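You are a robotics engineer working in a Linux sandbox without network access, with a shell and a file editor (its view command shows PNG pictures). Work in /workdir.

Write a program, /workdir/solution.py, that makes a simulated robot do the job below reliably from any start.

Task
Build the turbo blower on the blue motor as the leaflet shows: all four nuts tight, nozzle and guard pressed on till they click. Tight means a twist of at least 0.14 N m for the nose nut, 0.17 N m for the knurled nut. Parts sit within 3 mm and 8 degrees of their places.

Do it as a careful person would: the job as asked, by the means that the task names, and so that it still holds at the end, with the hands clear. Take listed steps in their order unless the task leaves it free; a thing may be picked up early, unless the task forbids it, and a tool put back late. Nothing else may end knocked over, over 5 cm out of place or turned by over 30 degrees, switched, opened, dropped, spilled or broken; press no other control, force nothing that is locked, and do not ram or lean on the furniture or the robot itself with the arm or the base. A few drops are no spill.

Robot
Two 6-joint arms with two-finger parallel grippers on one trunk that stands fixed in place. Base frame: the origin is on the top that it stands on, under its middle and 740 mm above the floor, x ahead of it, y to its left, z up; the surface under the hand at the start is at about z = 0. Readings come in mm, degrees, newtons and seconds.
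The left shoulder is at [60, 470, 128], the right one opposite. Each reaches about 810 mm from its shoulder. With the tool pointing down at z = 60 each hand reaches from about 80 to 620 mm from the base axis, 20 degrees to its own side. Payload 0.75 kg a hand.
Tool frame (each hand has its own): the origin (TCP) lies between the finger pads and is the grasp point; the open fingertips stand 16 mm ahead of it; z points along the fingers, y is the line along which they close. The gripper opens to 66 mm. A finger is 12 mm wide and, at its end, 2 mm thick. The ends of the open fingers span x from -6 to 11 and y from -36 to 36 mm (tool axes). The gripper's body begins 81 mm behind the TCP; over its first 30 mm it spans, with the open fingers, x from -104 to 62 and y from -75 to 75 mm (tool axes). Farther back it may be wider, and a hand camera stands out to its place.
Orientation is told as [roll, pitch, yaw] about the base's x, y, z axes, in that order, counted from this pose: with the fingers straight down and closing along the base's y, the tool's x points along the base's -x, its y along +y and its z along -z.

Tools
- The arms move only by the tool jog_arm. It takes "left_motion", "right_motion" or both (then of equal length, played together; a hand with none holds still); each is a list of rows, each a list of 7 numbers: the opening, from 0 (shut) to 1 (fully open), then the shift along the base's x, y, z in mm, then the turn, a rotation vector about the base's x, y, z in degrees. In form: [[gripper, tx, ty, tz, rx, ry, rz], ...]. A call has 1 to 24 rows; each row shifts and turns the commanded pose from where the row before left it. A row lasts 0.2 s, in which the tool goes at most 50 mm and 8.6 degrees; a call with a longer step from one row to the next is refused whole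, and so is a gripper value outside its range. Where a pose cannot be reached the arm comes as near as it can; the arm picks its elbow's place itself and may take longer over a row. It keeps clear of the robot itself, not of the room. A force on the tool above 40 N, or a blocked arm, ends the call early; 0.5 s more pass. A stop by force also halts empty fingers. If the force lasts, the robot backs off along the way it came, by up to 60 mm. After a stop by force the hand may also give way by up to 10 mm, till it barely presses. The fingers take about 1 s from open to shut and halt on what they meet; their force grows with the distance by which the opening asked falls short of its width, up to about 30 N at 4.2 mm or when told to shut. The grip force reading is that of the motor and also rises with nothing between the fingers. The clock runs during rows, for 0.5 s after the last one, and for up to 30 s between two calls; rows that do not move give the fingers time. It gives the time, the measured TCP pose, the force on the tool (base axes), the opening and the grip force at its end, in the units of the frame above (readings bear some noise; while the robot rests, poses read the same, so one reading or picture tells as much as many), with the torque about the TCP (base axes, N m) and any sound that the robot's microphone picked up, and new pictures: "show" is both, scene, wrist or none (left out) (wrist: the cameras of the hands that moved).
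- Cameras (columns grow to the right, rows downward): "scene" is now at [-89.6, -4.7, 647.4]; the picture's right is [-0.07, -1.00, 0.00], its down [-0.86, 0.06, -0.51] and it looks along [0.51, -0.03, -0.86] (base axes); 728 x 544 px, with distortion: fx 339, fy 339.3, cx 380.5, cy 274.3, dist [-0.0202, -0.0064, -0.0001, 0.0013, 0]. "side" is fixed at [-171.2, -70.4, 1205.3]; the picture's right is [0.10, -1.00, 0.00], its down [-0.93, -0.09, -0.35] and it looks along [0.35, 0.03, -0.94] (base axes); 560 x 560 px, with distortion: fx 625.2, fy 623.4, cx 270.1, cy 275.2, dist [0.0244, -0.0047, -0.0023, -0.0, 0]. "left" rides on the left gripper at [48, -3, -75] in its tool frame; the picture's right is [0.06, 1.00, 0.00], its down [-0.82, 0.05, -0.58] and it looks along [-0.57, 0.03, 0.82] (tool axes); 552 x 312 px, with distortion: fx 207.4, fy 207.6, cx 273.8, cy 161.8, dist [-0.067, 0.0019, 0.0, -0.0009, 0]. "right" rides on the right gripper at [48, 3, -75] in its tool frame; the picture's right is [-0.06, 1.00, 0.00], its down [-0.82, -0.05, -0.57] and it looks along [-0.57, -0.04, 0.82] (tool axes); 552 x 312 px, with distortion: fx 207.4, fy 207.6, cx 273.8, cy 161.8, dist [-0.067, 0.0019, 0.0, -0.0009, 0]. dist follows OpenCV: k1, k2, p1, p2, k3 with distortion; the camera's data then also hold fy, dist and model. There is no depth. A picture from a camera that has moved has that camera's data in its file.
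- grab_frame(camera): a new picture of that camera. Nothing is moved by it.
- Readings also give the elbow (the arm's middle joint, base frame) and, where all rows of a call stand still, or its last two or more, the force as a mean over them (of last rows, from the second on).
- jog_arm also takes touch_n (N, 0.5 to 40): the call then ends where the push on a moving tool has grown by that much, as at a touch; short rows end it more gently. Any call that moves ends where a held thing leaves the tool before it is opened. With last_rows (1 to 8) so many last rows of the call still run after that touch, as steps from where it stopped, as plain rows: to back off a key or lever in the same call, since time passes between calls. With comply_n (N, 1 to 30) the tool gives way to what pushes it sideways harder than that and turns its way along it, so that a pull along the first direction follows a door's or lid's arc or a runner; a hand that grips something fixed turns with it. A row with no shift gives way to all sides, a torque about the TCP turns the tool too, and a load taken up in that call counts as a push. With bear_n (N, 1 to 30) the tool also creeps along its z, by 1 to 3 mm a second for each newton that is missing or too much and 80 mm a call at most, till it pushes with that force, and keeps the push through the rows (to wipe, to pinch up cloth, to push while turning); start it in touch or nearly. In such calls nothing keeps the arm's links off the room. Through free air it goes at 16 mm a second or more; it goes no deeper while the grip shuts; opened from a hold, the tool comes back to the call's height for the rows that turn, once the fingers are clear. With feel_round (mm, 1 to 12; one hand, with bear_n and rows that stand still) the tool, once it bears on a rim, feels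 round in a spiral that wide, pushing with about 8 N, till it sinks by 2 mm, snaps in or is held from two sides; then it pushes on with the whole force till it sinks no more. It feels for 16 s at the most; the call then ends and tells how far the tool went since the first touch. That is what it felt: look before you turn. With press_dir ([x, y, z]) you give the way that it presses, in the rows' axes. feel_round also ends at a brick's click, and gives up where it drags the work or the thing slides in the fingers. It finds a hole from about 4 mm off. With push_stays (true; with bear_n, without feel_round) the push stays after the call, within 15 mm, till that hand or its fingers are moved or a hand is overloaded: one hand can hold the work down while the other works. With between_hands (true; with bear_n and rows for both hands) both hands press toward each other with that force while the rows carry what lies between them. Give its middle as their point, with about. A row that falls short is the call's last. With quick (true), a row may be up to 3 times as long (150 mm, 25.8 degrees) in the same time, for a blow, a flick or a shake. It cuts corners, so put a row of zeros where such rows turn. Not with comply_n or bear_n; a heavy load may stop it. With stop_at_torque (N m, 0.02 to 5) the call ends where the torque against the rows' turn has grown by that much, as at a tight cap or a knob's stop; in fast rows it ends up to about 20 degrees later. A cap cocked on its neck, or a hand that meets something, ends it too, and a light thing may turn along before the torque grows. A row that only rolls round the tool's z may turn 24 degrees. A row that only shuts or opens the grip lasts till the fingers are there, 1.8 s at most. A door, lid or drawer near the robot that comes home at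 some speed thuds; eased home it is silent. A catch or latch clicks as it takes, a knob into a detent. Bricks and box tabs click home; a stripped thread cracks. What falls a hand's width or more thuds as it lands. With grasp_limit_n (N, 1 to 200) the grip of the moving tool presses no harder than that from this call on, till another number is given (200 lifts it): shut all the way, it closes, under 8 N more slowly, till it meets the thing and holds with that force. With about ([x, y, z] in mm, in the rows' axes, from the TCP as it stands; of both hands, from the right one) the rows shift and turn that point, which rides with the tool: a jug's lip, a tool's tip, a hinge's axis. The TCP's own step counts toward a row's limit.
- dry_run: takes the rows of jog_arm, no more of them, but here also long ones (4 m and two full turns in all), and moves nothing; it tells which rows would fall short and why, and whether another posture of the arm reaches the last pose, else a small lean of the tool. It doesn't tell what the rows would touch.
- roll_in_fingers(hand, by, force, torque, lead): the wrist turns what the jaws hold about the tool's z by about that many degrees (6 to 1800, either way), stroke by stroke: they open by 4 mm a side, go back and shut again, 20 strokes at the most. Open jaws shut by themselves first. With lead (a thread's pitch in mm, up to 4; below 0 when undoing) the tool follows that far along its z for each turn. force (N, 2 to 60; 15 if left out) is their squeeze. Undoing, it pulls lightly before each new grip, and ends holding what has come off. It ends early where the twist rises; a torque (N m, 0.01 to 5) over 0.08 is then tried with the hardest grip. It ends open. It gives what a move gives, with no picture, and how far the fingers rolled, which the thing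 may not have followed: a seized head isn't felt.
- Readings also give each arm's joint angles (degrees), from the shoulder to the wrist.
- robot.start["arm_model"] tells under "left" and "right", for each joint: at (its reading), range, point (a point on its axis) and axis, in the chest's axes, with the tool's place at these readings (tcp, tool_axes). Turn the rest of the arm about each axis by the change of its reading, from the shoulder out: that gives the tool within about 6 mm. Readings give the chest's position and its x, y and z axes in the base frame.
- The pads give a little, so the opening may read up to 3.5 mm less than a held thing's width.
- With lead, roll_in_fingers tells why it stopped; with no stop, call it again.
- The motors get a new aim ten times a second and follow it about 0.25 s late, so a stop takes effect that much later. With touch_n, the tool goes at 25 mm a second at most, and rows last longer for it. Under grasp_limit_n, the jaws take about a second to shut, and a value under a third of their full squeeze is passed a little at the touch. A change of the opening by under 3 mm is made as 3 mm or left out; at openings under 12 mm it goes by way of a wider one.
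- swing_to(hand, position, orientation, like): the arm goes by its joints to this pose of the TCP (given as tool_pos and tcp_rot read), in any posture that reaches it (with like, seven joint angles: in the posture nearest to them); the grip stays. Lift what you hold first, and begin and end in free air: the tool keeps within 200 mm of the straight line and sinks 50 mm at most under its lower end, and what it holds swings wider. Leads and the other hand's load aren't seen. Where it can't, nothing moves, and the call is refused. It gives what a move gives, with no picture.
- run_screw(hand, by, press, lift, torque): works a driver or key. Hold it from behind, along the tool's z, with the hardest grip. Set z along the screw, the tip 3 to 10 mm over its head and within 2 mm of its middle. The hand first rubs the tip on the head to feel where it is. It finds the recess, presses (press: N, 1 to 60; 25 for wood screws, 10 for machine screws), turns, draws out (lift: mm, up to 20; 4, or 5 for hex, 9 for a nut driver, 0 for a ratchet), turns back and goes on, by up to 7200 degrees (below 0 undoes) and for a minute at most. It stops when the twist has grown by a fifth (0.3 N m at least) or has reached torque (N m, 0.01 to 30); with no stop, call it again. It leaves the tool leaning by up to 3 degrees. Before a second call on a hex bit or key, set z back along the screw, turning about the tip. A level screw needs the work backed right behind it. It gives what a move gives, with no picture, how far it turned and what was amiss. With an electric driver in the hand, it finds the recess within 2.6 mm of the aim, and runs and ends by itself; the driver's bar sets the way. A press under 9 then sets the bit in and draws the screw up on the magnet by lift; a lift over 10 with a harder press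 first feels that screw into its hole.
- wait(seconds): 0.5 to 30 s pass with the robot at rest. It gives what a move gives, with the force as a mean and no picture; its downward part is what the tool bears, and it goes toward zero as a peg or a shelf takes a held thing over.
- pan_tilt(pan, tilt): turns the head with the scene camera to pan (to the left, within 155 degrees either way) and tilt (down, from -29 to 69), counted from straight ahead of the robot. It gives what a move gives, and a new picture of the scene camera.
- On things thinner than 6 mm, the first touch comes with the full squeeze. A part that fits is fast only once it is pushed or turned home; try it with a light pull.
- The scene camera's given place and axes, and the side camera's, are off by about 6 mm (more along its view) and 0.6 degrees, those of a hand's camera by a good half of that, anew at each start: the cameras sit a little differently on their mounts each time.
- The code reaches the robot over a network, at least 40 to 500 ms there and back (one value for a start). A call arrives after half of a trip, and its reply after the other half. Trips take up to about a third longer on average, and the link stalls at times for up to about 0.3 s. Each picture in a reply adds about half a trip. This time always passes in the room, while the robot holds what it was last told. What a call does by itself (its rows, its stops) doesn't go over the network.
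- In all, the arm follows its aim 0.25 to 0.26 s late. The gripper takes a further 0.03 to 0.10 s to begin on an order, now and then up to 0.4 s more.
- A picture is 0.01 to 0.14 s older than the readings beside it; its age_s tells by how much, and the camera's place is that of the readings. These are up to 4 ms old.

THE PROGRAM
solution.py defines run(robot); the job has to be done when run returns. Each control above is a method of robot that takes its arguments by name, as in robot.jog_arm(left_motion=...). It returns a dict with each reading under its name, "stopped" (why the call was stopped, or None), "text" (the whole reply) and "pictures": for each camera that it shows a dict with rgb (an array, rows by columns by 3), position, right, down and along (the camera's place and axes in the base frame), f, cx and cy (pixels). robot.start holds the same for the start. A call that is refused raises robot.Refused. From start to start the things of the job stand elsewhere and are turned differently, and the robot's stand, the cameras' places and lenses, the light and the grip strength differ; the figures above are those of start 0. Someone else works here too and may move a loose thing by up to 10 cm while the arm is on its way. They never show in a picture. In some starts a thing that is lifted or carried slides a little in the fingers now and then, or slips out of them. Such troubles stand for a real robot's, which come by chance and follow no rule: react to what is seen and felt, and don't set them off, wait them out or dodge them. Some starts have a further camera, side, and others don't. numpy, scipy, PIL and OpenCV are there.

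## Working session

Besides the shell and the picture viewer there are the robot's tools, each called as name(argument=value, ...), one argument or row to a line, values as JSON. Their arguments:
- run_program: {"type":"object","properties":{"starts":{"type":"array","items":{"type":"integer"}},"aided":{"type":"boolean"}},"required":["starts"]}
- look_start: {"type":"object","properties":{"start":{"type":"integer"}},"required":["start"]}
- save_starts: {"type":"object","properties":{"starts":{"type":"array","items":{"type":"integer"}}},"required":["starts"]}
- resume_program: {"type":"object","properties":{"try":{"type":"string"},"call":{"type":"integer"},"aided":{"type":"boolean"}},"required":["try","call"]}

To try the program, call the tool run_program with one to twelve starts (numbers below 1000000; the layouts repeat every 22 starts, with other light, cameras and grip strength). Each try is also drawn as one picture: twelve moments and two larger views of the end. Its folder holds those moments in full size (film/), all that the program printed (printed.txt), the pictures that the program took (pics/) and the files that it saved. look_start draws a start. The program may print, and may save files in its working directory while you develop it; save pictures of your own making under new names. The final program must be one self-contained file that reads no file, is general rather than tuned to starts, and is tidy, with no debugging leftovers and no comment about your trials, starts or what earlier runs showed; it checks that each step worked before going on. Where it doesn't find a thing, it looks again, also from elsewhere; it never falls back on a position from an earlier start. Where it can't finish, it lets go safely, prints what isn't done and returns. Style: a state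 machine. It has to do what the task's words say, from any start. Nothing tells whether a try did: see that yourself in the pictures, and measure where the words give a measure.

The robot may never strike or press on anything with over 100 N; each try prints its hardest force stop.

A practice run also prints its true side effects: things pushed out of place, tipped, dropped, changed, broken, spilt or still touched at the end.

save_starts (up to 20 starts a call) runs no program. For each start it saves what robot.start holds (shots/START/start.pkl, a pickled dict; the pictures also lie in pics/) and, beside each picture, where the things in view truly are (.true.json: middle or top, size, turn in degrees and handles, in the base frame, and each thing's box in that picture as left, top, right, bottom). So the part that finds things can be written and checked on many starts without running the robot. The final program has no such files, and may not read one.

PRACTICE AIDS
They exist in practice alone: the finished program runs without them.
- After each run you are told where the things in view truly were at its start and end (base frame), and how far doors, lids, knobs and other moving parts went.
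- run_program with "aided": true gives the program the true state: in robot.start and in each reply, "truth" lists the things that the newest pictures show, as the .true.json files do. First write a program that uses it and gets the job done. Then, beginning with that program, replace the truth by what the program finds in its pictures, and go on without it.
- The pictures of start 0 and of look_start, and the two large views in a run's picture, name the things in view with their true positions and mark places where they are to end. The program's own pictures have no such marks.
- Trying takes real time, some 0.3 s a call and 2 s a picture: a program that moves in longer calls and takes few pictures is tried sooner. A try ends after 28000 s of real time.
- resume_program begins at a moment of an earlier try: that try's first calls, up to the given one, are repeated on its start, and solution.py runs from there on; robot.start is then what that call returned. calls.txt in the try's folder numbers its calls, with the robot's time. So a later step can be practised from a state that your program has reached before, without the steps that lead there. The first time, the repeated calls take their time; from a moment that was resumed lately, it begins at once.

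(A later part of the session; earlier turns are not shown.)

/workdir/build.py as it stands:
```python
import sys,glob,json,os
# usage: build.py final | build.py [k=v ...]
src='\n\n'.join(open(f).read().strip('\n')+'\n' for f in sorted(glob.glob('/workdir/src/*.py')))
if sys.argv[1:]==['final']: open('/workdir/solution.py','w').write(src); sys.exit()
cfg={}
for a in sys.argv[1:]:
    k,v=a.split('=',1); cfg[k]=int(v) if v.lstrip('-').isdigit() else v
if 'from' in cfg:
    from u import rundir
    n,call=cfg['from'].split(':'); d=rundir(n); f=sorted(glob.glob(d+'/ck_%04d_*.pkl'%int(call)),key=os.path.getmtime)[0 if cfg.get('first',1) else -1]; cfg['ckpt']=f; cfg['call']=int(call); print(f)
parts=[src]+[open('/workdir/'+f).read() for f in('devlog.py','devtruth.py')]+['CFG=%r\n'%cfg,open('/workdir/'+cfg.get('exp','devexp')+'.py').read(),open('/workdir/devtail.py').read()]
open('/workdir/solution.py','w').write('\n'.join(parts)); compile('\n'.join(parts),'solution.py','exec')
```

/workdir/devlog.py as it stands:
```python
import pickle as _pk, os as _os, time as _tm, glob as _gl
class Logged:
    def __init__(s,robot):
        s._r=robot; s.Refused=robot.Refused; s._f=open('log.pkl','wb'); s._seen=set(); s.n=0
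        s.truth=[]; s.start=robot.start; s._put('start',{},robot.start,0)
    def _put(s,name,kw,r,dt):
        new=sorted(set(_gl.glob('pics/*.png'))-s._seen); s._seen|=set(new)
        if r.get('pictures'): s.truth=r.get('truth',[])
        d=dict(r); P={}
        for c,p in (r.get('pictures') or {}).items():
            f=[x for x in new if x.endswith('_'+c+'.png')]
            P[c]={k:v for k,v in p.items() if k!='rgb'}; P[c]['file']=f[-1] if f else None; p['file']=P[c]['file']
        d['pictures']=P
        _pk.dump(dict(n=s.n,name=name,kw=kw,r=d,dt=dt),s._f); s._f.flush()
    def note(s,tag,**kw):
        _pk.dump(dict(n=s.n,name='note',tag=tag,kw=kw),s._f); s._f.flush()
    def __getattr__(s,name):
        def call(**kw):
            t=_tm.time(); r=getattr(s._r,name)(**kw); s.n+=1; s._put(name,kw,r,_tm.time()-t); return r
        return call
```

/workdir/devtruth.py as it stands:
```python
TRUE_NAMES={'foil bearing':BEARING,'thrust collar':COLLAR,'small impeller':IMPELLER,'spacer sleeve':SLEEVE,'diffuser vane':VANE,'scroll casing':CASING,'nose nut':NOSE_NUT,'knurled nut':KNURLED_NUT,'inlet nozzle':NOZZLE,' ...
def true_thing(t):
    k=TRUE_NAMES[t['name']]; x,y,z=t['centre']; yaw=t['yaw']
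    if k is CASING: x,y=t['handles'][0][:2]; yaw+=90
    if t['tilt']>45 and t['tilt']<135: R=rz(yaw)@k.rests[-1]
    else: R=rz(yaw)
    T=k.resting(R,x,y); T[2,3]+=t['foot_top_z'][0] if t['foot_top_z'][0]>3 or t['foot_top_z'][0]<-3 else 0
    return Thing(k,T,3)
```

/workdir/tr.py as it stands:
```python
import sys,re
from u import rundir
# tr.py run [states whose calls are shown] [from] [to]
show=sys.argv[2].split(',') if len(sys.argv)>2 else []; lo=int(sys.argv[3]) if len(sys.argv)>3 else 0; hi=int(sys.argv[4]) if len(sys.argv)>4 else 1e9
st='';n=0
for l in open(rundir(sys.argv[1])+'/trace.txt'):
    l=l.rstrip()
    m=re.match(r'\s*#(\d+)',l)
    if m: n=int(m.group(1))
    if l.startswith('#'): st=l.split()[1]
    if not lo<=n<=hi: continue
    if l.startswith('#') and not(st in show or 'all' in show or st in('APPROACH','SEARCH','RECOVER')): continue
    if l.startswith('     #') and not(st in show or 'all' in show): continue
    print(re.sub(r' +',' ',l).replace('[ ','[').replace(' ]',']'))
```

resume_program(
  try="runs/036_start1",
  call=231,
  aided=true,
)

```text
start 1: the program ran to its end; ended at 671 s after 52 calls; force stops 0; side effects: none; picture: runs/037_start1/film.png
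truly, at the start (base frame, mm): foil bearing middle [300.0, 197.0, 11.0], turned -122.0 degrees; thrust collar middle [467.0, 377.0, 8.0], turned -102.0 degrees; small impeller middle [276.0, 372.0, 23.0], turned -131.0 degrees; spacer sleeve middle [264.0, 52.0, 8.0], turned 65.0 degrees; diffuser vane middle [181.0, 23.0, 12.0], turned 171.0 degrees; diffuser vane middle [428.0, 5.0, 3.0], turned 80.0 degrees; diffuser vane middle [235.0, 219.0, 12.0], turned 87.0 degrees; diffuser vane middle [130.0, 176.0, 12.0], turned 89.0 degrees; diffuser vane middle [481.0, 135.0, 12.0], turned 123.0 degrees; diffuser vane middle [424.0, 74.0, 12.0], turned -97.0 degrees; diffuser vane middle [490.0, 46.0, 12.0], turned 9.0 degrees; scroll casing middle [363.0, -255.0, 35.0], turned -129.0 degrees; nose nut middle [124.0, -84.0, 10.0], turned -153.0 degrees; knurled nut middle [198.0, -56.0, 9.0], turned 124.0 degrees; knurled nut middle [73.0, -107.0, 9.0], turned 33.0 degrees; knurled nut middle [106.0, -215.0, 9.0], turned 101.0 degrees
truly, at the end (base frame, mm): foil bearing middle [320.0, -50.0, 59.0], turned 120.0 degrees; thrust collar middle [320.0, -50.0, 78.0], turned 140.0 degrees; small impeller middle [276.0, 372.0, 23.0], turned -131.0 degrees; spacer sleeve middle [264.0, 52.0, 8.0], turned 65.0 degrees; diffuser vane middle [371.0, -38.0, 88.0], turned 73.0 degrees; diffuser vane middle [428.0, 5.0, 3.0], turned 80.0 degrees; diffuser vane middle [269.0, -38.0, 88.0], turned -133.0 degrees; diffuser vane middle [320.0, -102.0, 88.0], turned -30.0 degrees; diffuser vane middle [297.0, -3.0, 88.0], turned 176.0 degrees; diffuser vane middle [343.0, -4.0, 88.0], turned 124.0 degrees; diffuser vane middle [279.0, -82.0, 88.0], turned -82.0 degrees; scroll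 casing middle [363.0, -255.0, 35.0], turned -129.0 degrees; nose nut middle [124.0, -84.0, 10.0], turned -153.0 degrees; knurled nut middle [198.0, -56.0, 9.0], turned 124.0 degrees; knurled nut middle [73.0, -107.0, 9.0], turned 33.0 degrees; knurled nut middle [106.0, -215.0, 9.0], turned 101.0 degrees
end NEXT left 10 built 8 calls 283 [] 0
```

```bash
cd /workdir; python tr.py 37_1 UNSEAT,SLOT 231 262 | cut -c1-170; python build.py from=37_1:283 until=9
```

```text
 on_motor diffuser vane share 0.79 n 44 seen 1.00 [-1. 0. 2.1 -1.5 13.8 1.2] at [281.4 -82.8 89.6] TRUE c[279. -84. 91.] z[76. 107.] yaw -81 tilt 15
#232 UNSEAT diffuser vane left 12 cpu 1
 #233 l rows 11 w 20.2 gf 0 F [-6. 12. -2.] at [280. -83. 135.]
 #234 l rows 3 w 20.2 gf 0 F [3. -5. 7.] at [281. -83. 125.]
 #235 l rows 4 w 20.2 gf 0 F [-2. 4. 3.] at [282. -82. 109.]
 #236 l rows 3 w 6.2 gf 33 F [-3. 5. 5.] at [281. -83. 108.]
 #237 l rows 10 w 6.2 gf 33 F [-12. 23. -6.] rel [0.8 7.8 12. 0.1 0.1 -0.2]
 #238 l rows 4 w 6.2 gf 33 F [1. -3. 9.] rel [2. 8. 8.1 0.1 -0.1 -0.2]
 #239 l rows 3 w 14.1 gf 0 F [-4. 8. -2.] rel [2.2 8.1 8.3 0. -0.2 -0.2]
 #240 l rows 2 w 14.1 gf 0 F [2. -6. 7.] rel [1.3 7.8 4.3 -0.1 -0.1 -0.2]
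 #241 l rows 2 w 14.1 gf 0 F [-11. 24. -6.] rel [1.4 8. 4.8 -0.1 -0.1 -0.2]
 #242 l rows 2 w 14.1 gf 0 F [-11. 24. -5.] rel [2.4 8.5 7.2 0. 0. -0.2]
 #243 l rows 3 w 7.7 gf 33 F [-10. 24. 0.] rel [2.5 8.6 7.7 0. 0. -0.3]
 #244 l rows 5 w 7.7 gf 34 F [8. -16. -1.] rel [1.7 9.4 14. 0.2 0.1 0.1]
 in_hand diffuser vane share 0.82 n 66 seen 1.00 [-0.4 -0.8 -0.4 -1.4 -1.2 0.9] near 0.82 far 0.82 [-0.3 -0.8 -0.4 -1.5 -1.7 0.9] at [288.9 -80.5 100.] TRUE c[287. -81. 1
 in_hand diffuser vane share 0.81 n 65 seen 1.00 [1.4 -0.8 -0.1 -1.4 -1.3 0.9] near 0.81 far 0.80 [1.7 -0.9 -0.4 -1.5 -1.8 0.8] at [288.8 -80.2 100.3] TRUE c[287. -81. 10
 in_hand diffuser vane share 0.56 n 37 seen 0.99 [1.6 -0.9 1. -0.2 -0.1 1.5] near 0.56 far 0.57 [3.7 -0.6 -0.4 0.6 -1.7 1.9] at [288.3 -78.8 101.4] TRUE c[287. -81. 103.]
 in_hand diffuser vane share 0.80 n 64 seen 1.00 [-2.4 -0.9 -0.5 -1.5 0.5 0.6] near 0.80 far 0.81 [-2.2 -0.9 -0.4 -1.5 -1.8 0.8] at [288.9 -80.8 99.9] TRUE c[287. -81. 10
 in_hand diffuser vane share 0.82 n 66 seen 1.00 [-0.4 -0.8 -0.4 -1.4 -1.2 0.9] near 0.82 far 0.82 [-0.3 -0.8 -0.4 -1.5 -1.7 0.9] at [288.9 -80.5 100.] TRUE c[287. -81. 1
#244 SLOT diffuser vane left 12 cpu 1
 #245 l rows 3 w 7.7 gf 33 F [12. -26. 3.] rel [12.3 0.4 13.4 0.2 -8.2 -0.2]
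 #246 l rows 2 w 7.7 gf 33 F [6. -10. -5.] rel [10.6 -0.6 13.2 0.1 -7.8 -0.3]
 #247 l rows 5 w 7.7 gf 33 F [2. -4. 6.] rel [11.6 -1.1 7.7 0.1 -8.2 -0.2]
 #248 l rows 7 w 7.7 gf 33 F [10. -26. 2.] rel [0. -0.3 6.7 0.2 -8.3 -0.3]
 #249 l rows 5 w 7.7 gf 34 F [12. -26. 2.] rel [-0.3 0.3 5. -0.1 -7.7 -0.5]
 #250 l rows 4 w 7.7 gf 33 F [-11. 26. -0.] rel [-1.1 0.1 4. 0.1 -0.5 -0.3]
 #251 l rows 5 w 7.5 gf 32 F [3. -6. 7.] rel [1.5 0.3 1.8 0. -0.4 -0.1]
 #252 l rows 3 w 8.1 gf 6 F [-2. 6. 2.] rel [1.6 0.6 1.5 0.1 -0.4 -0.1]
 #253 l rows 3 w 8.4 gf 6 F [1. -1. 6.] rel [0.5 0.3 -2.4 0.2 0. -0.2]
 on_motor diffuser vane share 0.95 n 53 seen 1.00 [-0.7 0.3 -1.2 2. 0. -0.4] at [280.6 -80.4 86.6] TRUE c[279. -82. 88.] z[76. 100.] yaw -82 tilt 0
#257 APPROACH diffuser vane left 11 cpu 2
 examine diffuser vane share 0.76 n 51 seen 1.00 [-0.2 0.1 -0.3 0. 0.1 -1.8] at [130.5 175.8 11.5] TRUE c[130. 176. 12.] z[0. 24.] yaw 89 tilt 0
 sharpen diffuser vane share 0.84 n 56 seen 1.00 [-0.3 0.3 0. 0. 0.1 0.5] at [130.1 175.5 11.6] TRUE c[130. 176. 12.] z[0. 24.] yaw 89 tilt 0
/workdir/runs/037_start1/ck_0283_NEXT.pkl
```

resume_program(
  try="runs/037_start1",
  call=283,
  aided=true,
)

```text
start 1: the program ran to its end; ended at 813 s after 60 calls; force stops 0; side effects: none; picture: runs/038_start1/film.png
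truly, at the start (base frame, mm): foil bearing middle [300.0, 197.0, 11.0], turned -122.0 degrees; thrust collar middle [467.0, 377.0, 8.0], turned -102.0 degrees; small impeller middle [276.0, 372.0, 23.0], turned -131.0 degrees; spacer sleeve middle [264.0, 52.0, 8.0], turned 65.0 degrees; diffuser vane middle [181.0, 23.0, 12.0], turned 171.0 degrees; diffuser vane middle [428.0, 5.0, 3.0], turned 80.0 degrees; diffuser vane middle [235.0, 219.0, 12.0], turned 87.0 degrees; diffuser vane middle [130.0, 176.0, 12.0], turned 89.0 degrees; diffuser vane middle [481.0, 135.0, 12.0], turned 123.0 degrees; diffuser vane middle [424.0, 74.0, 12.0], turned -97.0 degrees; diffuser vane middle [490.0, 46.0, 12.0], turned 9.0 degrees; scroll casing middle [363.0, -255.0, 35.0], turned -129.0 degrees; nose nut middle [124.0, -84.0, 10.0], turned -153.0 degrees; knurled nut middle [198.0, -56.0, 9.0], turned 124.0 degrees; knurled nut middle [73.0, -107.0, 9.0], turned 33.0 degrees; knurled nut middle [106.0, -215.0, 9.0], turned 101.0 degrees
truly, at the end (base frame, mm): thrust collar middle [320.0, -50.0, 78.0], turned 140.0 degrees; small impeller middle [276.0, 372.0, 23.0], turned -131.0 degrees; spacer sleeve middle [264.0, 52.0, 8.0], turned 65.0 degrees; diffuser vane middle [371.0, -38.0, 88.0], turned 73.0 degrees; diffuser vane middle [361.0, -82.0, 88.0], turned 21.0 degrees; diffuser vane middle [269.0, -38.0, 88.0], turned -133.0 degrees; diffuser vane middle [320.0, -102.0, 88.0], turned -30.0 degrees; diffuser vane middle [297.0, -3.0, 88.0], turned 176.0 degrees; diffuser vane middle [343.0, -4.0, 88.0], turned 124.0 degrees; diffuser vane middle [279.0, -82.0, 88.0], turned -82.0 degrees; scroll casing middle [363.0, -255.0, 35.0], turned -129.0 degrees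; nose nut middle [124.0, -84.0, 10.0], turned -153.0 degrees; knurled nut middle [198.0, -56.0, 9.0], turned 124.0 degrees; knurled nut middle [73.0, -107.0, 9.0], turned 33.0 degrees; knurled nut middle [106.0, -215.0, 9.0], turned 101.0 degrees; inlet nozzle middle [297.0, -579.0, 18.0], turned -95.0 degrees
end NEXT left 9 built 9 calls 343 [] 0
```

```bash
cd /workdir && ls && wc -l src/*
```

```text
an1.py
an2.py
an3.py
ba5.pkl
bm.py
build.py
cal1.py
cal2.py
cal8.pkl
cal8r.pkl
ck.py
cmpfit.py
col1.py
col2.py
cv0.py
det1.pkl
det1.py
det2.py
det3.py
det4.py
det5.py
det6.py
devexp.py
devlog.py
devtail.py
devtruth.py
ds.py
dv.py
e1.py
e2.py
e3.py
e4.py
e5.py
e6.py
ed.py
ef.py
ex.py
ex2.py
ex3.py
exp.py
exp1.py
exp2.py
exp_k.py
exp_lie.py
exp_noz.py
exp_vane.py
fing.py
fits.py
fp.pkl
fr.py
jl.npy
jl.py
jl2.py
kin.py
m1.py
m2.py
m6.pkl
mount8.pkl
o1.txt
o2.txt
om.py
pics
pics.py
plantest.py
runs
shots
showfit.py
simple.py
slip.py
solution.py
src
src_025
src_033
src_036
srv.py
srv2.pkl
srv2.py
srv3.pkl
srv3.py
start0
stiff.py
stiff2.py
sv2.pkl
sv2.py
t.py
t1.py
t2.py
t3.py
t4.py
t5.py
t6.py
tr.py
ts.py
u.py
v
vs.py
vs2.py
vt.pkl
vt.py
    98 src/a_geom.py
   217 src/b_vision.py
   123 src/c_shapes.py
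   121 src/d_parts.py
   259 src/e_arm.py
   160 src/f_room.py
   140 src/g_cal.py
   287 src/h_plan.py
   228 src/j_find.py
    91 src/k_look.py
   586 src/m_build.py
  2310 total
```

```bash
cd /workdir && cat build.py && cat tr.py && ls runs | tail -20
```

```text
import sys,glob,json,os
# usage: build.py final | build.py [k=v ...]
src='\n\n'.join(open(f).read().strip('\n')+'\n' for f in sorted(glob.glob('/workdir/src/*.py')))
if sys.argv[1:]==['final']: open('/workdir/solution.py','w').write(src); sys.exit()
cfg={}
for a in sys.argv[1:]:
    k,v=a.split('=',1); cfg[k]=int(v) if v.lstrip('-').isdigit() else v
if 'from' in cfg:
    from u import rundir
    n,call=cfg['from'].split(':'); d=rundir(n); f=sorted(glob.glob(d+'/ck_%04d_*.pkl'%int(call)),key=os.path.getmtime)[0 if cfg.get('first',1) else -1]; cfg['ckpt']=f; cfg['call']=int(call); print(f)
parts=[src]+[open('/workdir/'+f).read() for f in('devlog.py','devtruth.py')]+['CFG=%r\n'%cfg,open('/workdir/'+cfg.get('exp','devexp')+'.py').read(),open('/workdir/devtail.py').read()]
open('/workdir/solution.py','w').write('\n'.join(parts)); compile('\n'.join(parts),'solution.py','exec')
import sys,re
from u import rundir
# tr.py run [states whose calls are shown] [from] [to]
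show=sys.argv[2].split(',') if len(sys.argv)>2 else []; lo=int(sys.argv[3]) if len(sys.argv)>3 else 0; hi=int(sys.argv[4]) if len(sys.argv)>4 else 1e9
st='';n=0
for l in open(rundir(sys.argv[1])+'/trace.txt'):
    l=l.rstrip()
    m=re.match(r'\s*#(\d+)',l)
    if m: n=int(m.group(1))
    if l.startswith('#'): st=l.split()[1]
    if not lo<=n<=hi: continue
    if l.startswith('#') and not(st in show or 'all' in show or st in('APPROACH','SEARCH','RECOVER')): continue
    if l.startswith('     #') and not(st in show or 'all' in show): continue
    print(re.sub(r' +',' ',l).replace('[ ','[').replace(' ]',']'))
033_start6
033_start7
033_start8
033_start9
034_start2
035_start2
036_start0
036_start1
036_start10
036_start11
036_start12
036_start3
036_start4
036_start5
036_start6
036_start7
036_start8
036_start9
037_start1
038_start1
```

```bash
cd /workdir && cat src/m_build.py
```

```text
# ---------------------------------------------------------------- the job

State = enum.Enum("State", "SURVEY CALIBRATE NEXT SEARCH APPROACH SHOVE GRASP CARRY SET_DOWN SLOT INSERT TIGHTEN PRESS "
                           "RELEASE CHECK UNSEAT RECOVER GIVE_UP FINISH DONE")
PARKED = {side: pose(DOWN, (290, shoulder[1], 290)) for side, shoulder in SHOULDERS.items()}
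HEAD_POSES = ((0, 59), (15, 54), (-15, 54), (0, 66))
VANE_IN = ([(11, 2.5, 8)], [(-2, 0.5, 8)])  # stretches of a vane's way, as arguments of tipped
VANE_HOME = ([(-2, 0, 7, 4), (-2, 0, 7, -4), (-2, 0, 7)], [(-1, -2, 0)], [(-1, -2, 0, 3), (-1, -2, 0, -3), (0, -2, 0)])
STROKE_END, THREAD_TURNS = 160.0, 6
PADS = np.array([1.0, 0, 14])  # the middle of a nut in the tool's frame
MOST_SETBACKS, MOST_TURNS = 8, 90  # for one step: mishaps, and turns of the state machine


class Builder:
    """The state machine; each state is the method of its name and returns the next state."""

    def __init__(self, robot):
        self.robot = robot
        self.arms = [Arm(robot, side) for side in SHOULDERS]
        self.room = Room()
        self.head_error = np.zeros(3)
        self.state = State.SURVEY
        self.steps, self.filled, self.refuted = list(STEPS), [], []
        self.arm = self.thing = self.choice = self.hold = None
        self.width = self.gripped = self.rise = 0.0
        self.setbacks = self.turns = self.misses = 0
        self.trouble = self.lost_at = None
        self.calibrated = self.secured = False

    def run(self):
        while self.state is not State.DONE:
            self.state = self.advance()

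    def advance(self):
        self.turns += 1
        if self.turns == MOST_TURNS and self.steps:
            self.trouble = "it does not get on"
            return State.GIVE_UP
        try:
            return getattr(self, self.state.name.lower())()
        except (Halted, Blocked, self.robot.Refused) as trouble:
            self.setbacks += 1
            self.trouble = str(trouble)
            if self.state is State.FINISH:
                return State.FINISH if self.setbacks < MOST_SETBACKS + 4 else State.DONE
            if self.state is State.GIVE_UP:
                return State.FINISH
            return State.RECOVER if self.setbacks < MOST_SETBACKS and self.room.leaflet is not None else State.GIVE_UP

    # ------------------------------------------------------------ what the states share

    @property
    def step(self):
        return self.steps[0]

    def planner(self, thing):
        seats = [seat for seat in self.step.seats if not any(seat is taken for taken in self.filled)]
        return Planner(self.arms, self.room, self.step, seats, thing)

    def go(self, arm, tool, opening=None, margin=22.0, look=False):
        """Bring a hand to a pose through free air, the other one out of its way first."""
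        for other in self.arms:
            if other is not arm and tool is not PARKED[arm.side]:
                self.park(other)
        if not arm.aim_known:
            arm.fix_aim()
        load = self.thing if self.hold is not None and arm is self.arm else None
        opening = arm.opening if opening is None else opening
        solids, balls = self.room.solids(without=load), hand_balls(arm.width if load else min(arm.width, opening))
        if load:
            balls = np.concatenate([balls, load_balls(load.kind, self.hold)])
        path = route(arm, solids, arm.solve(tool), balls, margin, 18 if load and load.kind is CASING else 40)
        path = np.concatenate([[arm.goal - arm.trim] * (3 if opening < arm.opening - 9 else 1), path, path[-1:]])
        room = gaps(solids, arm.tool_at(path), hand_balls(opening))
        cramped = np.logical_or.accumulate(room[::-1] < min(10, room[-1] - 1))[::-1]  # the fingers open after the last tight spot
        arm.trim = np.zeros(6)
        return arm.follow(path, openings=np.where(cramped, min(opening, arm.opening), opening), look=look)

    def park(self, arm):
        if remoteness(arm.tool, PARKED[arm.side]) > 60:
            self.go(arm, PARKED[arm.side], FULL_OPENING)

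    def head_view(self):
        view = View(self.robot.grab_frame(camera="scene")["pictures"]["scene"])
        view.pose = shift(*self.head_error) @ view.pose
        view.covered = view.cover([hull for arm in self.arms for hull in arm.hulls])
        return view

    def candidates(self):
        """The loose things that are the next part, or else those that may turn out to be it."""
        kind = self.step.kind
        things = [thing for thing in self.room.loose if all(norm(thing.middle - spot) > 15 for spot in self.refuted)]
        return ([thing for thing in things if thing.kind is kind] or
                [thing for thing in things if thing.kind.paint is kind.paint is Paint.BRASS and thing.clarity < 1.2])

    def height(self):
        """How far the held part is above its seat."""
        return (self.arm.tool @ self.hold)[2, 3] - self.choice.part[2, 3]

    def check_hold(self, view):
        """See how the part sits in the fingers now; return how far it has moved there."""
        if self.arm.width < 0.5 * self.gripped:
            raise Halted("the %s has left the fingers" % self.thing.kind.name)
        before, self.hold = self.hold, inv(view.tool) @ in_hand(view, self.thing.kind, self.hold).pose
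        return remoteness(self.hold, before)

    # ------------------------------------------------------------ getting to know the bench

    def survey(self):
        """With the hands out of the picture, find the motor, the leaflet and the rack."""
        for arm in self.arms:
            arm.fix_aim()
            arm.follow(spaced(arm, [arm.joints, arm.solve(PARKED[arm.side])], 40)[1:], rest=2)
        for pan, tilt in HEAD_POSES:
            view = View(self.robot.pan_tilt(pan=pan, tilt=tilt)["pictures"]["scene"])
            plate = find_plate(view, shift(310, 0, PLATE_HEIGHT), 170)
            self.room.motor = shift(*view.on_level(view.pixels(plate.pose[:3, 3]), PLATE_HEIGHT)[0])
            if plate.share > 0.7 and furnish(self.room, view):
                take_stock(self.room, view)
                return State.CALIBRATE
        self.room.leaflet = None
        raise Blocked("the motor, the rack or the leaflet is not in sight")

    def calibrate(self):
        """Look at the plate from many postures, which tells each arm's errors and shows what lies round the motor."""
        calibration, pictures = Calibration(self.arms, self.room), []
        for arm in self.arms:
            arm.offsets, arm.mount, views = np.zeros(6), arm.nominal_mount, []
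            for tool in calibration.viewpoints(arm, 11):
                views.append(self.go(arm, tool, margin=40, look=True))
                pictures.append((arm, arm.reply))
                calibration.add_plate(arm, views[-1])
            calibration.add_fingers(arm, views)
            if calibration.count(arm) < 6:
                raise Blocked("the %s camera does not make out the motor" % arm.side)
        self.park(self.arms[-1])
        view = self.head_view()
        self.head_error = (self.room.motor - find_plate(view, self.room.motor, 24, (-10, 0, 10)).pose)[:3, 3]
        view.pose = shift(*self.head_error) @ view.pose
        furnish(self.room, view)
        self.room.loose = []
        for view in [view] + [arm.view(reply) for arm, reply in pictures]:
            take_stock(self.room, view)
        self.calibrated = True
        return State.NEXT

    def next(self):
        if not self.steps:
            return State.FINISH
        take_stock(self.room, self.head_view())
        things = self.candidates()
        if not things:
            return State.SEARCH
        self.thing = min(things, key=lambda thing: self.planner(thing).take().cost + 2 * (thing.clarity < 0.25))
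        return State.APPROACH

    def search(self):
        """Look for the next part from the head, then with the hands' cameras, first where the head cannot see."""
        for arm in self.arms:
            self.park(arm)
        view = self.head_view()
        take_stock(self.room, view)
        places = grid_of(600, 20) + (0, 0, 10)
        places = places[(places[:, 0] > -60) & (distances(self.room.solids(), places).min(1) > 4)]
        worths = np.where(sight_gaps(self.room.solids(), places, view.pose[:3, 3]) < 8, 30.0, 1.0)
        if self.lost_at is not None:
            worths *= 1 + 30 * np.exp(-(norm((places - self.lost_at)[:, :2]) / 130) ** 2)
        for _ in range(14):
            if self.candidates():
                return State.NEXT
            spot = lookout(self.arms, self.room, places, worths, (150, 250))
            view = self.go(spot.arm, spot.tool, FULL_OPENING, look=True)
            take_stock(self.room, view)
            if self.lost_at is not None:
                take_stock(self.room, view, PLATE_HEIGHT)
            clear = sight_gaps(self.room.solids(), places, view.pose[:3, 3]) > 5
            worths[clear & view.shows(view.pixels(places)) & (np.abs(view.scale(places) - 2.6) < 2)] *= 0.03
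        self.refuted = []
        self.setbacks += 2
        raise Blocked("the %s is not to be found" % self.step.kind.name)

    # ------------------------------------------------------------ taking a part

    def inspect(self, view):
        """Tell from a close picture what the chosen thing is and just how it lies."""
        thing = self.thing
        paint = take_stock(self.room, view, thing.level)
        if not view.shows(view.pixels(thing.middle)):
            return False
        kind, fit = examine(view, paint, thing, view.covered if thing.level else view.cover(self.room.screens()))
        if fit.share < 0.42 or fit.seen < 0.45:
            return False
        thing.kind, thing.pose, thing.clarity = kind, fit.pose, max(view.scale(thing.middle), 1.2)
        if thing not in self.room.loose:
            self.room.loose.append(thing)
        return True

    def approach(self):
        """Bring a hand before the part and look at it; plan anew if it lies otherwise than was thought."""
        thing = self.thing
        choice = self.planner(thing).take()
        seen = False
        if choice.arm:
            self.arm = choice.arm
            thing.failed_grips.append(choice.tool)  # till the hand has got there
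            seen = self.inspect(self.go(choice.arm, choice.tool @ shift(z=-BACK_OFF), opening_for(choice.width), look=True))
            thing.failed_grips.pop()
        if not seen and thing in self.room.loose:
            points = np.concatenate(thing.hulls)
            spot = lookout([choice.arm] if choice.arm else self.arms, self.room, points, np.ones(len(points)),
                           np.array([100, 150]) + 1.5 * thing.kind.radius, thing)
            seen = self.inspect(self.go(spot.arm, spot.tool, FULL_OPENING, look=True))
            if not seen and thing in self.room.loose:
                self.room.loose.remove(thing)
                self.refuted.append(thing.middle)
        if not seen or thing.kind is not self.step.kind:
            return State.NEXT
        self.choice = self.planner(thing).take()
        if not self.choice.arm or len(thing.failed_grips) > 2:
            return State.SHOVE
        if choice.arm is not self.choice.arm or remoteness(self.choice.tool, choice.tool) > 16:
            return State.APPROACH
        outside = self.choice.tool @ shift(z=-BACK_OFF)
        if remoteness(outside, self.arm.aimed) > 16 or self.arm.opening != opening_for(self.choice.width):
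            self.go(self.arm, outside, opening_for(self.choice.width))
        return State.GRASP

    def shove(self):
        """Push a part that cannot be gripped where it lies to a better place."""
        thing = self.thing
        thing.moves, thing.failed_grips = thing.moves + 1, []
        choice = self.planner(thing).shove()
        if not choice.arm:
            raise Blocked("the %s cannot be gripped where it lies" % thing.kind.name)
        arm, before = choice.arm, thing.middle
        self.arm, move = arm, carry(choice.part, thing.kind.middle) - before
        if self.inspect(self.go(arm, choice.tool @ shift(z=-BACK_OFF), 0, look=True)):
            if norm(thing.middle - before) > 10:
                return State.APPROACH
            choice.tool = shift(*thing.middle - before) @ choice.tool
        arm.slide(choice.tool, 6)
        arm.settle(choice.tool, FINGERTIPS, 2.5, 1.5, tries=3)
        arm.slide(shift(*move + 5 * unit(move)) @ choice.tool, 4)
        thing.pose, thing.clarity = shift(*move) @ thing.pose, 0.2
        arm.slide(shift(*-4 * unit(move)) @ arm.aimed @ shift(z=-BACK_OFF), 8)
        return State.APPROACH

    def grasp(self):
        arm, choice, thing, kind = self.arm, self.choice, self.thing, self.thing.kind
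        thing.failed_grips.append(choice.tool)
        near = shift(z=-(kind.height - kind.tips + 6))
        view = arm.slide(choice.tool @ near, look=True, rest=2)
        fit = sharpen(view, kind, choice.part, 2, view.covered if thing.level else view.cover(self.room.screens()))
        if fit.seen > 0.45 and fit.share < 0.25:
            raise Halted("the %s is no longer there" % kind.name)
        if fit.seen > 0.6 and fit.share > 0.5:
            middle = carry(choice.part, kind.middle)
            moved = shift(*(carry(fit.pose, kind.middle) - middle) * (1, 1, 0))
            turned = pose(rz(turn_vector(fit.pose @ inv(choice.part))[2]), middle) @ shift(*-middle)
            choice.tool, choice.part = moved @ choice.tool, moved @ turned @ choice.part
        arm.settle(choice.tool @ near, FINGERTIPS, 1.8, 4)
        if thing.flat:  # the fingertips have to touch the ground
            for depth in (4, 7, 10):
                arm.slide(shift(z=-depth) @ choice.tool, 4)
                if (arm.tool - arm.aimed)[2, 3] > 2.5:
                    break
        else:
            arm.slide(choice.tool, 6)
            arm.settle(choice.tool, FINGERTIPS, 1.5, 2.0, tries=3)
        arm.grip(0, kind.squeeze)
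        if not -6.5 < arm.width - choice.width < 3:
            raise Halted("the fingers have not closed on the %s" % kind.name)
        self.hold, self.width, self.gripped = inv(arm.tool) @ choice.part, choice.width, arm.width
        self.hold[1, 3] -= carry(self.hold, (kind.tips + 2) * UP)[1]
        lifted = shift(z=5) @ arm.aimed
        arm.slide(lifted, 3, rest=0)
        view = arm.slide(lifted @ shift(z=5 - BACK_OFF), 8, look=True)
        if remoteness(self.hold, squared(kind, self.hold)) > 4:
            self.hold = max(self.hold, squared(kind, self.hold), key=lambda hold: in_hand(view, kind, hold).share)
        self.check_hold(view)
        thing.level, thing.failed_grips, self.misses, self.lost_at = 0.0, [], 0, None
        return State.CARRY

    def carry(self):
        """Bring the part over its seat, or over a free spot from which it can be taken in a better way."""
        choice = self.planner(self.thing).put(self.arm, self.hold, self.width, self.misses < 2)
        if not choice.arm:
            raise Blocked("there is no place for the %s" % self.thing.kind.name)
        self.choice = choice
        outside = shift(z=18) @ choice.part if choice.seat is None else choice.part @ self.step.lead_in
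        if self.check_hold(self.go(self.arm, shift(z=7) @ outside @ inv(self.hold), look=True)) > 6:
            return State.CARRY
        choice.tool = choice.part @ inv(self.hold)
        return State.SET_DOWN if choice.seat is None else State.SLOT if self.thing.kind is VANE else State.INSERT

    def set_down(self):
        arm, choice = self.arm, self.choice
        foot = self.hold[:3, 3]
        arm.slide(shift(z=4) @ choice.tool, 8)
        arm.settle(shift(z=4) @ choice.tool, foot, 2.0, 1.0)
        arm.slide(shift(z=-2) @ choice.tool, 2)
        arm.grip(opening_for(self.width))
        self.thing.pose = shift(*(carry(arm.tool, foot) - choice.part[:3, 3]) * (1, 1, 0)) @ choice.part
        self.thing.moves += 1
        self.hold = None
        arm.slide(arm.aimed @ shift(z=-BACK_OFF), 8)
        return State.APPROACH

    # ------------------------------------------------------------ fitting it

    def slot(self):
        """Dip a vane's thin end into its slot, slide it to the slot's end, and swing the thick end till it drops in."""
        arm, seat = self.arm, self.choice.part
        self.misses += 1
        for _ in range(3):
            lead_in = seat @ self.step.lead_in @ inv(self.hold)
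            arm.slide(lead_in, 5)
            arm.settle(lead_in, carry(self.hold, (-15, 0, 0)), 0.9, 2.5)
            self.guide(seat, VANE_IN)
            drift = carry(inv(self.choice.part) @ arm.tool @ self.hold, (-15, 0, 0))[1]
            self.guide(seat, VANE_HOME)
            if self.height() < 3.2:
                arm.grip(0, LOOSE)
                with contextlib.suppress(Halted):
                    self.guide(seat, [[(0, -5, 0)]])
                return self.leave()
            self.stand_vane()
            seat = seat @ shift(y=-np.clip(0.8 * drift, -2, 2))
        raise Halted("the vane does not go into its slot")

    def guide(self, seat, way):
        for stretch in way:
            self.arm.slide([seat @ tipped(*stop) @ inv(self.hold) for stop in stretch], 2.5)

    def stand_vane(self):
        """A vane that was pressed may have turned in the fingers; let it stand on the plate beside its slot and take it anew."""
        arm, seat = self.arm, self.choice.part
        self.guide(seat, [[(2, 13, 0), (2, 13, 0, 0, 8)]])
        standing = seat @ tipped(2, SLOT_DEPTH, 0, 0, 8) @ inv(self.hold)
        arm.slide(standing, 2.5)
        arm.grip(self.width + 6)
        arm.settle(standing, FINGERTIPS, 2.5, 1.5, tries=3)
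        arm.grip(0, FIRM)
        place = untwist(inv(seat) @ arm.tool @ self.hold) * (1, 1, 0, 0, 0, 1) + (0, 0, SLOT_DEPTH, 0, 0, 0)
        holds = [inv(arm.tool) @ seat @ twist(place) @ shift(back) for back in (0, -2, -4, 2)]
        view = arm.slide(seat @ tipped(2, 15, 0, 0, 8) @ inv(holds[0]), 3, look=True)
        self.hold = max(holds, key=lambda hold: in_hand(view, VANE, hold).share)
        self.check_hold(view)

    def insert(self):
        """Lower a part onto the shaft, a stud or the inlet as far as it goes by itself."""
        arm, step, choice = self.arm, self.step, self.choice
        lead_in = choice.part @ step.lead_in @ inv(self.hold)
        self.misses += 1
        arm.slide(lead_in, 5)
        arm.settle(lead_in, self.hold[:3, 3], 0.7, 3.5)
        self.lower(max(step.entry - 10, step.stays - 5), 2, max(step.entry - 4, (step.entry + step.stays) / 2))
        if choice.seat[2, 3] < 0:
            above_step = shift(z=SHAFT_STEP - choice.seat[2, 3] + 6) @ choice.tool
            arm.slide(above_step, 6)
            arm.settle(above_step, self.hold[:3, 3], 1.0, 5)
        if step.entry - step.stays > 7:
            self.lower(step.stays - 4, 5, step.stays + 2.8)
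        if not step.kind.round and abs(turn_vector(inv(choice.part) @ arm.tool @ self.hold)[2]) > 5:
            raise Halted("the %s is beside the studs" % step.kind.name)
        return self.leave()

    def lower(self, aim, pace, enough):
        """Lower the part toward a height over its seat; if it stays higher than enough, feel for the way in."""
        arm = self.arm
        self.check_hold(arm.slide(shift(z=aim) @ self.choice.tool, pace, look=True))
        if self.height() > enough:
            self.check_hold(arm.send([arm.row()] * 3, look=True, bear_n=4, feel_round=3, press_dir=[0, 0, -1]))
            if self.height() > enough:
                raise Halted("the %s does not go in" % self.thing.kind.name)
            self.choice.tool = shift(z=-self.height()) @ arm.tool

    def leave(self):
        """From here on the part counts as being on the motor."""
        step = self.step
        self.rise = np.clip(self.height(), 0, step.stays + 2 * bool(step.pressing))
        self.secured = not (step.needed or step.pressing)
        self.thing.pose, self.hold = self.choice.part, None
        self.room.loose.remove(self.thing)
        self.room.built.append(self.thing)
        return State.TIGHTEN if step.needed else State.RELEASE

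    def round_nut(self):
        """The pose, at the wrist's present turn, in which the fingers are on either side of the nut."""
        tool = pose(self.choice.tool[:3, :3])
        tool = tool @ pose(rz(bearing_of((inv(tool) @ self.arm.tool)[:, 0])))
        return shift(*carry(self.choice.part, (self.rise + self.step.kind.tips) * UP) - carry(tool, PADS)) @ tool

    def regrip(self, roll):
        """Let go of the nut, wind the wrist back to this angle and take the nut again."""
        arm, kind = self.arm, self.step.kind
        arm.grip(kind.width + 9)
        if arm.rolled > roll + 1:
            arm.settle(self.round_nut(), PADS, 3, 5, tries=2)
            arm.roll(roll - arm.rolled)
        arm.settle(self.round_nut(), PADS, 1.6, 2.2, tries=4)
        arm.relax()
        arm.grip(0, FIRM)
        if arm.width < 0.6 * kind.width:
            raise Halted("the %s is not on its thread" % kind.name)

    def wrench(self):
        """Turn on by short steps till the fingers slip on the nut and wander off; return the most twist that was felt."""
        arm, twists = self.arm, []
        start = carry(arm.tool, PADS)
        while len(twists) < 4 and norm(carry(arm.tool, PADS) - start) < 2.5:
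            arm.roll(12, 7)
            twists.append(arm.twist)
        return max(twists)

    def tighten(self):
        """Run a nut down by long strokes of the wrist, then wrench it till two grips have each shown it tight."""
        arm, step = self.arm, self.step
        seated, proofs = False, 0
        for _ in range(24):
            self.regrip(STROKE_END - 60 if seated else -STROKE_END)
            before = arm.rolled
            if seated:
                felt = self.wrench()
                seated, proofs = felt > 0.125, proofs + (felt > step.needed + 0.04)
            else:
                try:
                    arm.roll(STROKE_END - before, 14, stop_at_torque=0.1)
                except Halted as stop:
                    seated = "torque" in str(stop)
            self.rise = max(self.rise - step.stays / THREAD_TURNS * (arm.rolled - before) / 360, 0)
            if proofs == 2:
                self.secured, self.rise = True, 0.0
                return State.RELEASE
        raise Halted("the %s does not get tight" % step.kind.name)

    def press(self):
        """Push a part home with the fingers' ends, harder and harder, till it clicks or is down."""
        step = self.step
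        opening, height = step.pressing
        choice, tip = presser(self.arms, self.room.solids(self.thing), carry(self.choice.part, height * UP), opening)
        arm = self.arm = choice.arm
        self.go(arm, shift(z=max(step.entry + 12 - height, self.rise + 16)) @ choice.tool, opening, margin=12)
        touching, aside = False, np.zeros(2)
        for force in (8, 13, 18, 24, 30, 38, 46, 55):
            if not touching:
                arm.slide(shift(z=self.rise + 9) @ choice.tool, 6)
                arm.settle(shift(z=self.rise + 9) @ choice.tool, tip, 0.9, 4)
                arm.slide(shift(z=self.rise - 4) @ choice.tool, 3)
            *astray, self.rise = carry(arm.tool - choice.tool, tip)
            aside = np.clip(aside - np.multiply(astray, norm(astray) > 1), -6, 6)  # straightens a part that is cocked
            try:
                arm.push(shift(*aside, self.rise) @ choice.tool, tip, force)
                self.rise, touching = carry(arm.tool - choice.tool, tip)[2], True
            except Halted:
                arm.fix_aim()
                touching = False
            self.secured = self.clicked() if step.clicks else force > 20 and (step.kind is VANE or self.rise < force / 30 - 0.2)
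            if self.secured:
                self.rise = 0.0
                return State.RELEASE
        raise Halted("the %s does not go home" % step.kind.name)

    def clicked(self):
        return any(arm.snapped for arm in self.arms)

    def release(self):
        """Let go, and draw the hand up till it is clear of the part."""
        arm, step = self.arm, self.step
        if arm.opening == 0:
            arm.grip(min(self.width + 8, FULL_OPENING), FIRM)
        top = self.choice.part[2, 3] + max(step.kind.height + self.rise, step.entry) + 14
        arm.slide(shift(z=max(top - carry(arm.aimed, FINGERTIPS)[2], 10)) @ arm.aimed, 8, rest=0)
        self.secured |= step.clicks and self.clicked()
        return State.CHECK

    def views_of_seat(self, seat):
        """Pictures of the part on the motor, from where the hand is and from elsewhere; of a vane only from its side."""
        kind = self.step.kind
        if kind is not VANE:
            yield self.arm.look()
        points = np.maximum(carry(seat, kind.points), (-np.inf, -np.inf, PLATE_HEIGHT + 4))
        for arm in sorted(self.arms, key=lambda arm: arm is not self.arm):
            with contextlib.suppress(Blocked):
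                spot = lookout([arm], self.room, points, np.ones(len(points)), np.array([100, 150]) + kind.radius, self.thing,
                               seat[:3, 1] * (kind is VANE))
                yield self.go(arm, spot.tool, FULL_OPENING, look=True)

    def check(self):
        """See that the part sits where it belongs; then fasten it, or go on to the next."""
        step, thing = self.step, self.thing
        seat = shift(z=self.rise * (step.kind is not VANE)) @ self.choice.part
        fits = (on_motor(view, step.kind, seat) for view in self.views_of_seat(seat))
        least = 0.4 if self.lost_at is None or step.kind.paint not in GREYS else 0.68  # a grey part may be mistaken
        fit = next((fit for fit in fits if fit.share > least and fit.seen > 0.5), None)
        if not fit:
            self.room.built.remove(thing)
            self.lost_at, self.thing = thing.middle, None
            raise Halted("the %s is not in its seat" % step.kind.name)
        if step.kind is VANE:
            pressed, tilt = self.secured, abs(turn_vector(inv(seat) @ fit.pose)[1])
            self.rise = max((carry(fit.pose, VANE.middle) - thing.middle)[2] + 1, 0)
            self.secured = self.rise < 3.5 and tilt < 4.5
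            if not self.secured and (pressed or tilt > 11 or self.rise > 5.5):
                return State.UNSEAT
        if not self.secured and step.pressing:
            return State.PRESS
        if not self.secured:
            self.go(self.arm, shift(z=step.kind.height + 20) @ self.choice.tool, step.kind.width + 9)
            self.arm.slide(shift(z=self.rise + 3) @ self.choice.tool, 6)
            return State.TIGHTEN
        self.filled.append(self.choice.seat)
        self.steps.pop(0)
        self.setbacks = self.turns = 0
        self.refuted, self.lost_at, self.thing = [], None, None
        for arm in self.arms:
            arm.snapped = False
        return State.NEXT

    # ------------------------------------------------------------ mishaps, and the end

    def unseat(self):
        """Take a vane that is wedged in its slot out again."""
        arm, choice = self.choice.arm, self.choice
        self.arm, tool = arm, shift(z=self.rise - 1) @ choice.tool
        self.go(arm, shift(z=28) @ tool, opening_for(self.width), margin=12)
        for height in (17, 0):
            arm.slide(shift(z=height) @ tool, 6)
            arm.settle(shift(z=height) @ tool, FINGERTIPS, 1.8, 2 + height / 8, tries=3)
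        arm.grip(0, FIRM)
        self.room.built.remove(self.thing)
        self.room.loose.append(self.thing)
        self.hold = inv(choice.tool) @ choice.part
        self.stand_vane()
        return State.SLOT

    def recover(self):
        """Draw back from whatever went wrong, with the part if it is still in the fingers."""
        if not self.calibrated:
            return State.CALIBRATE
        arm = self.arm
        if arm is None or self.thing is None:
            return State.NEXT
        arm.fix_aim()
        if self.hold is not None:
            arm.grip(0, self.step.kind.squeeze)
            if arm.width < 0.5 * self.gripped:
                self.lost_at = (arm.tool @ self.hold)[:3, 3]
                if self.choice.seat is not None and norm((self.lost_at - self.choice.part[:3, 3])[:2]) < 15:
                    self.leave()  # it may have dropped into its seat
                else:
                    self.room.loose.remove(self.thing)
                self.hold = None
        if self.thing in self.room.built:
            return State.RELEASE
        if self.hold is None and arm.opening == 0:
            arm.grip(opening_for(self.thing.kind.width))
        tips = carry(arm.tool, FINGERTIPS)
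        if norm((tips - self.room.motor[:3, 3])[:2]) < PLATE_RADIUS and tips[2] > PLATE_HEIGHT:
            clear = self.room.motor[2, 3] + self.step.seats[0][2, 3] + self.step.entry + self.step.kind.height + 12
            arm.slide(shift(z=max(clear - tips[2], 5)) @ arm.aimed, 5)
        elif tips[2] < 60:
            arm.slide(arm.aimed @ shift(z=-40), 6)
        return State.NEXT if self.hold is None else State.CARRY

    def give_up(self):
        """Put down what is held, and say what is left to do."""
        left = collections.Counter(step.kind.name for step in self.steps)
        print("Not finished (%s). Not fitted: %s." % (self.trouble, ", ".join("%d %s" % (n, name) for name, n in left.items())))
        self.steps, step = [], self.step
        if self.hold is not None:
            self.choice = Planner(self.arms, self.room, step, step.seats, self.thing).onto_bench(self.arm, self.hold, self.width)
            if self.choice.arm:
                self.go(self.arm, shift(z=25) @ self.choice.tool)
                self.set_down()
        return State.FINISH

    def finish(self):
        if self.room.leaflet is not None:
            for arm in self.arms:
                self.park(arm)
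        return State.DONE


def run(robot):
    Builder(robot).run()
```

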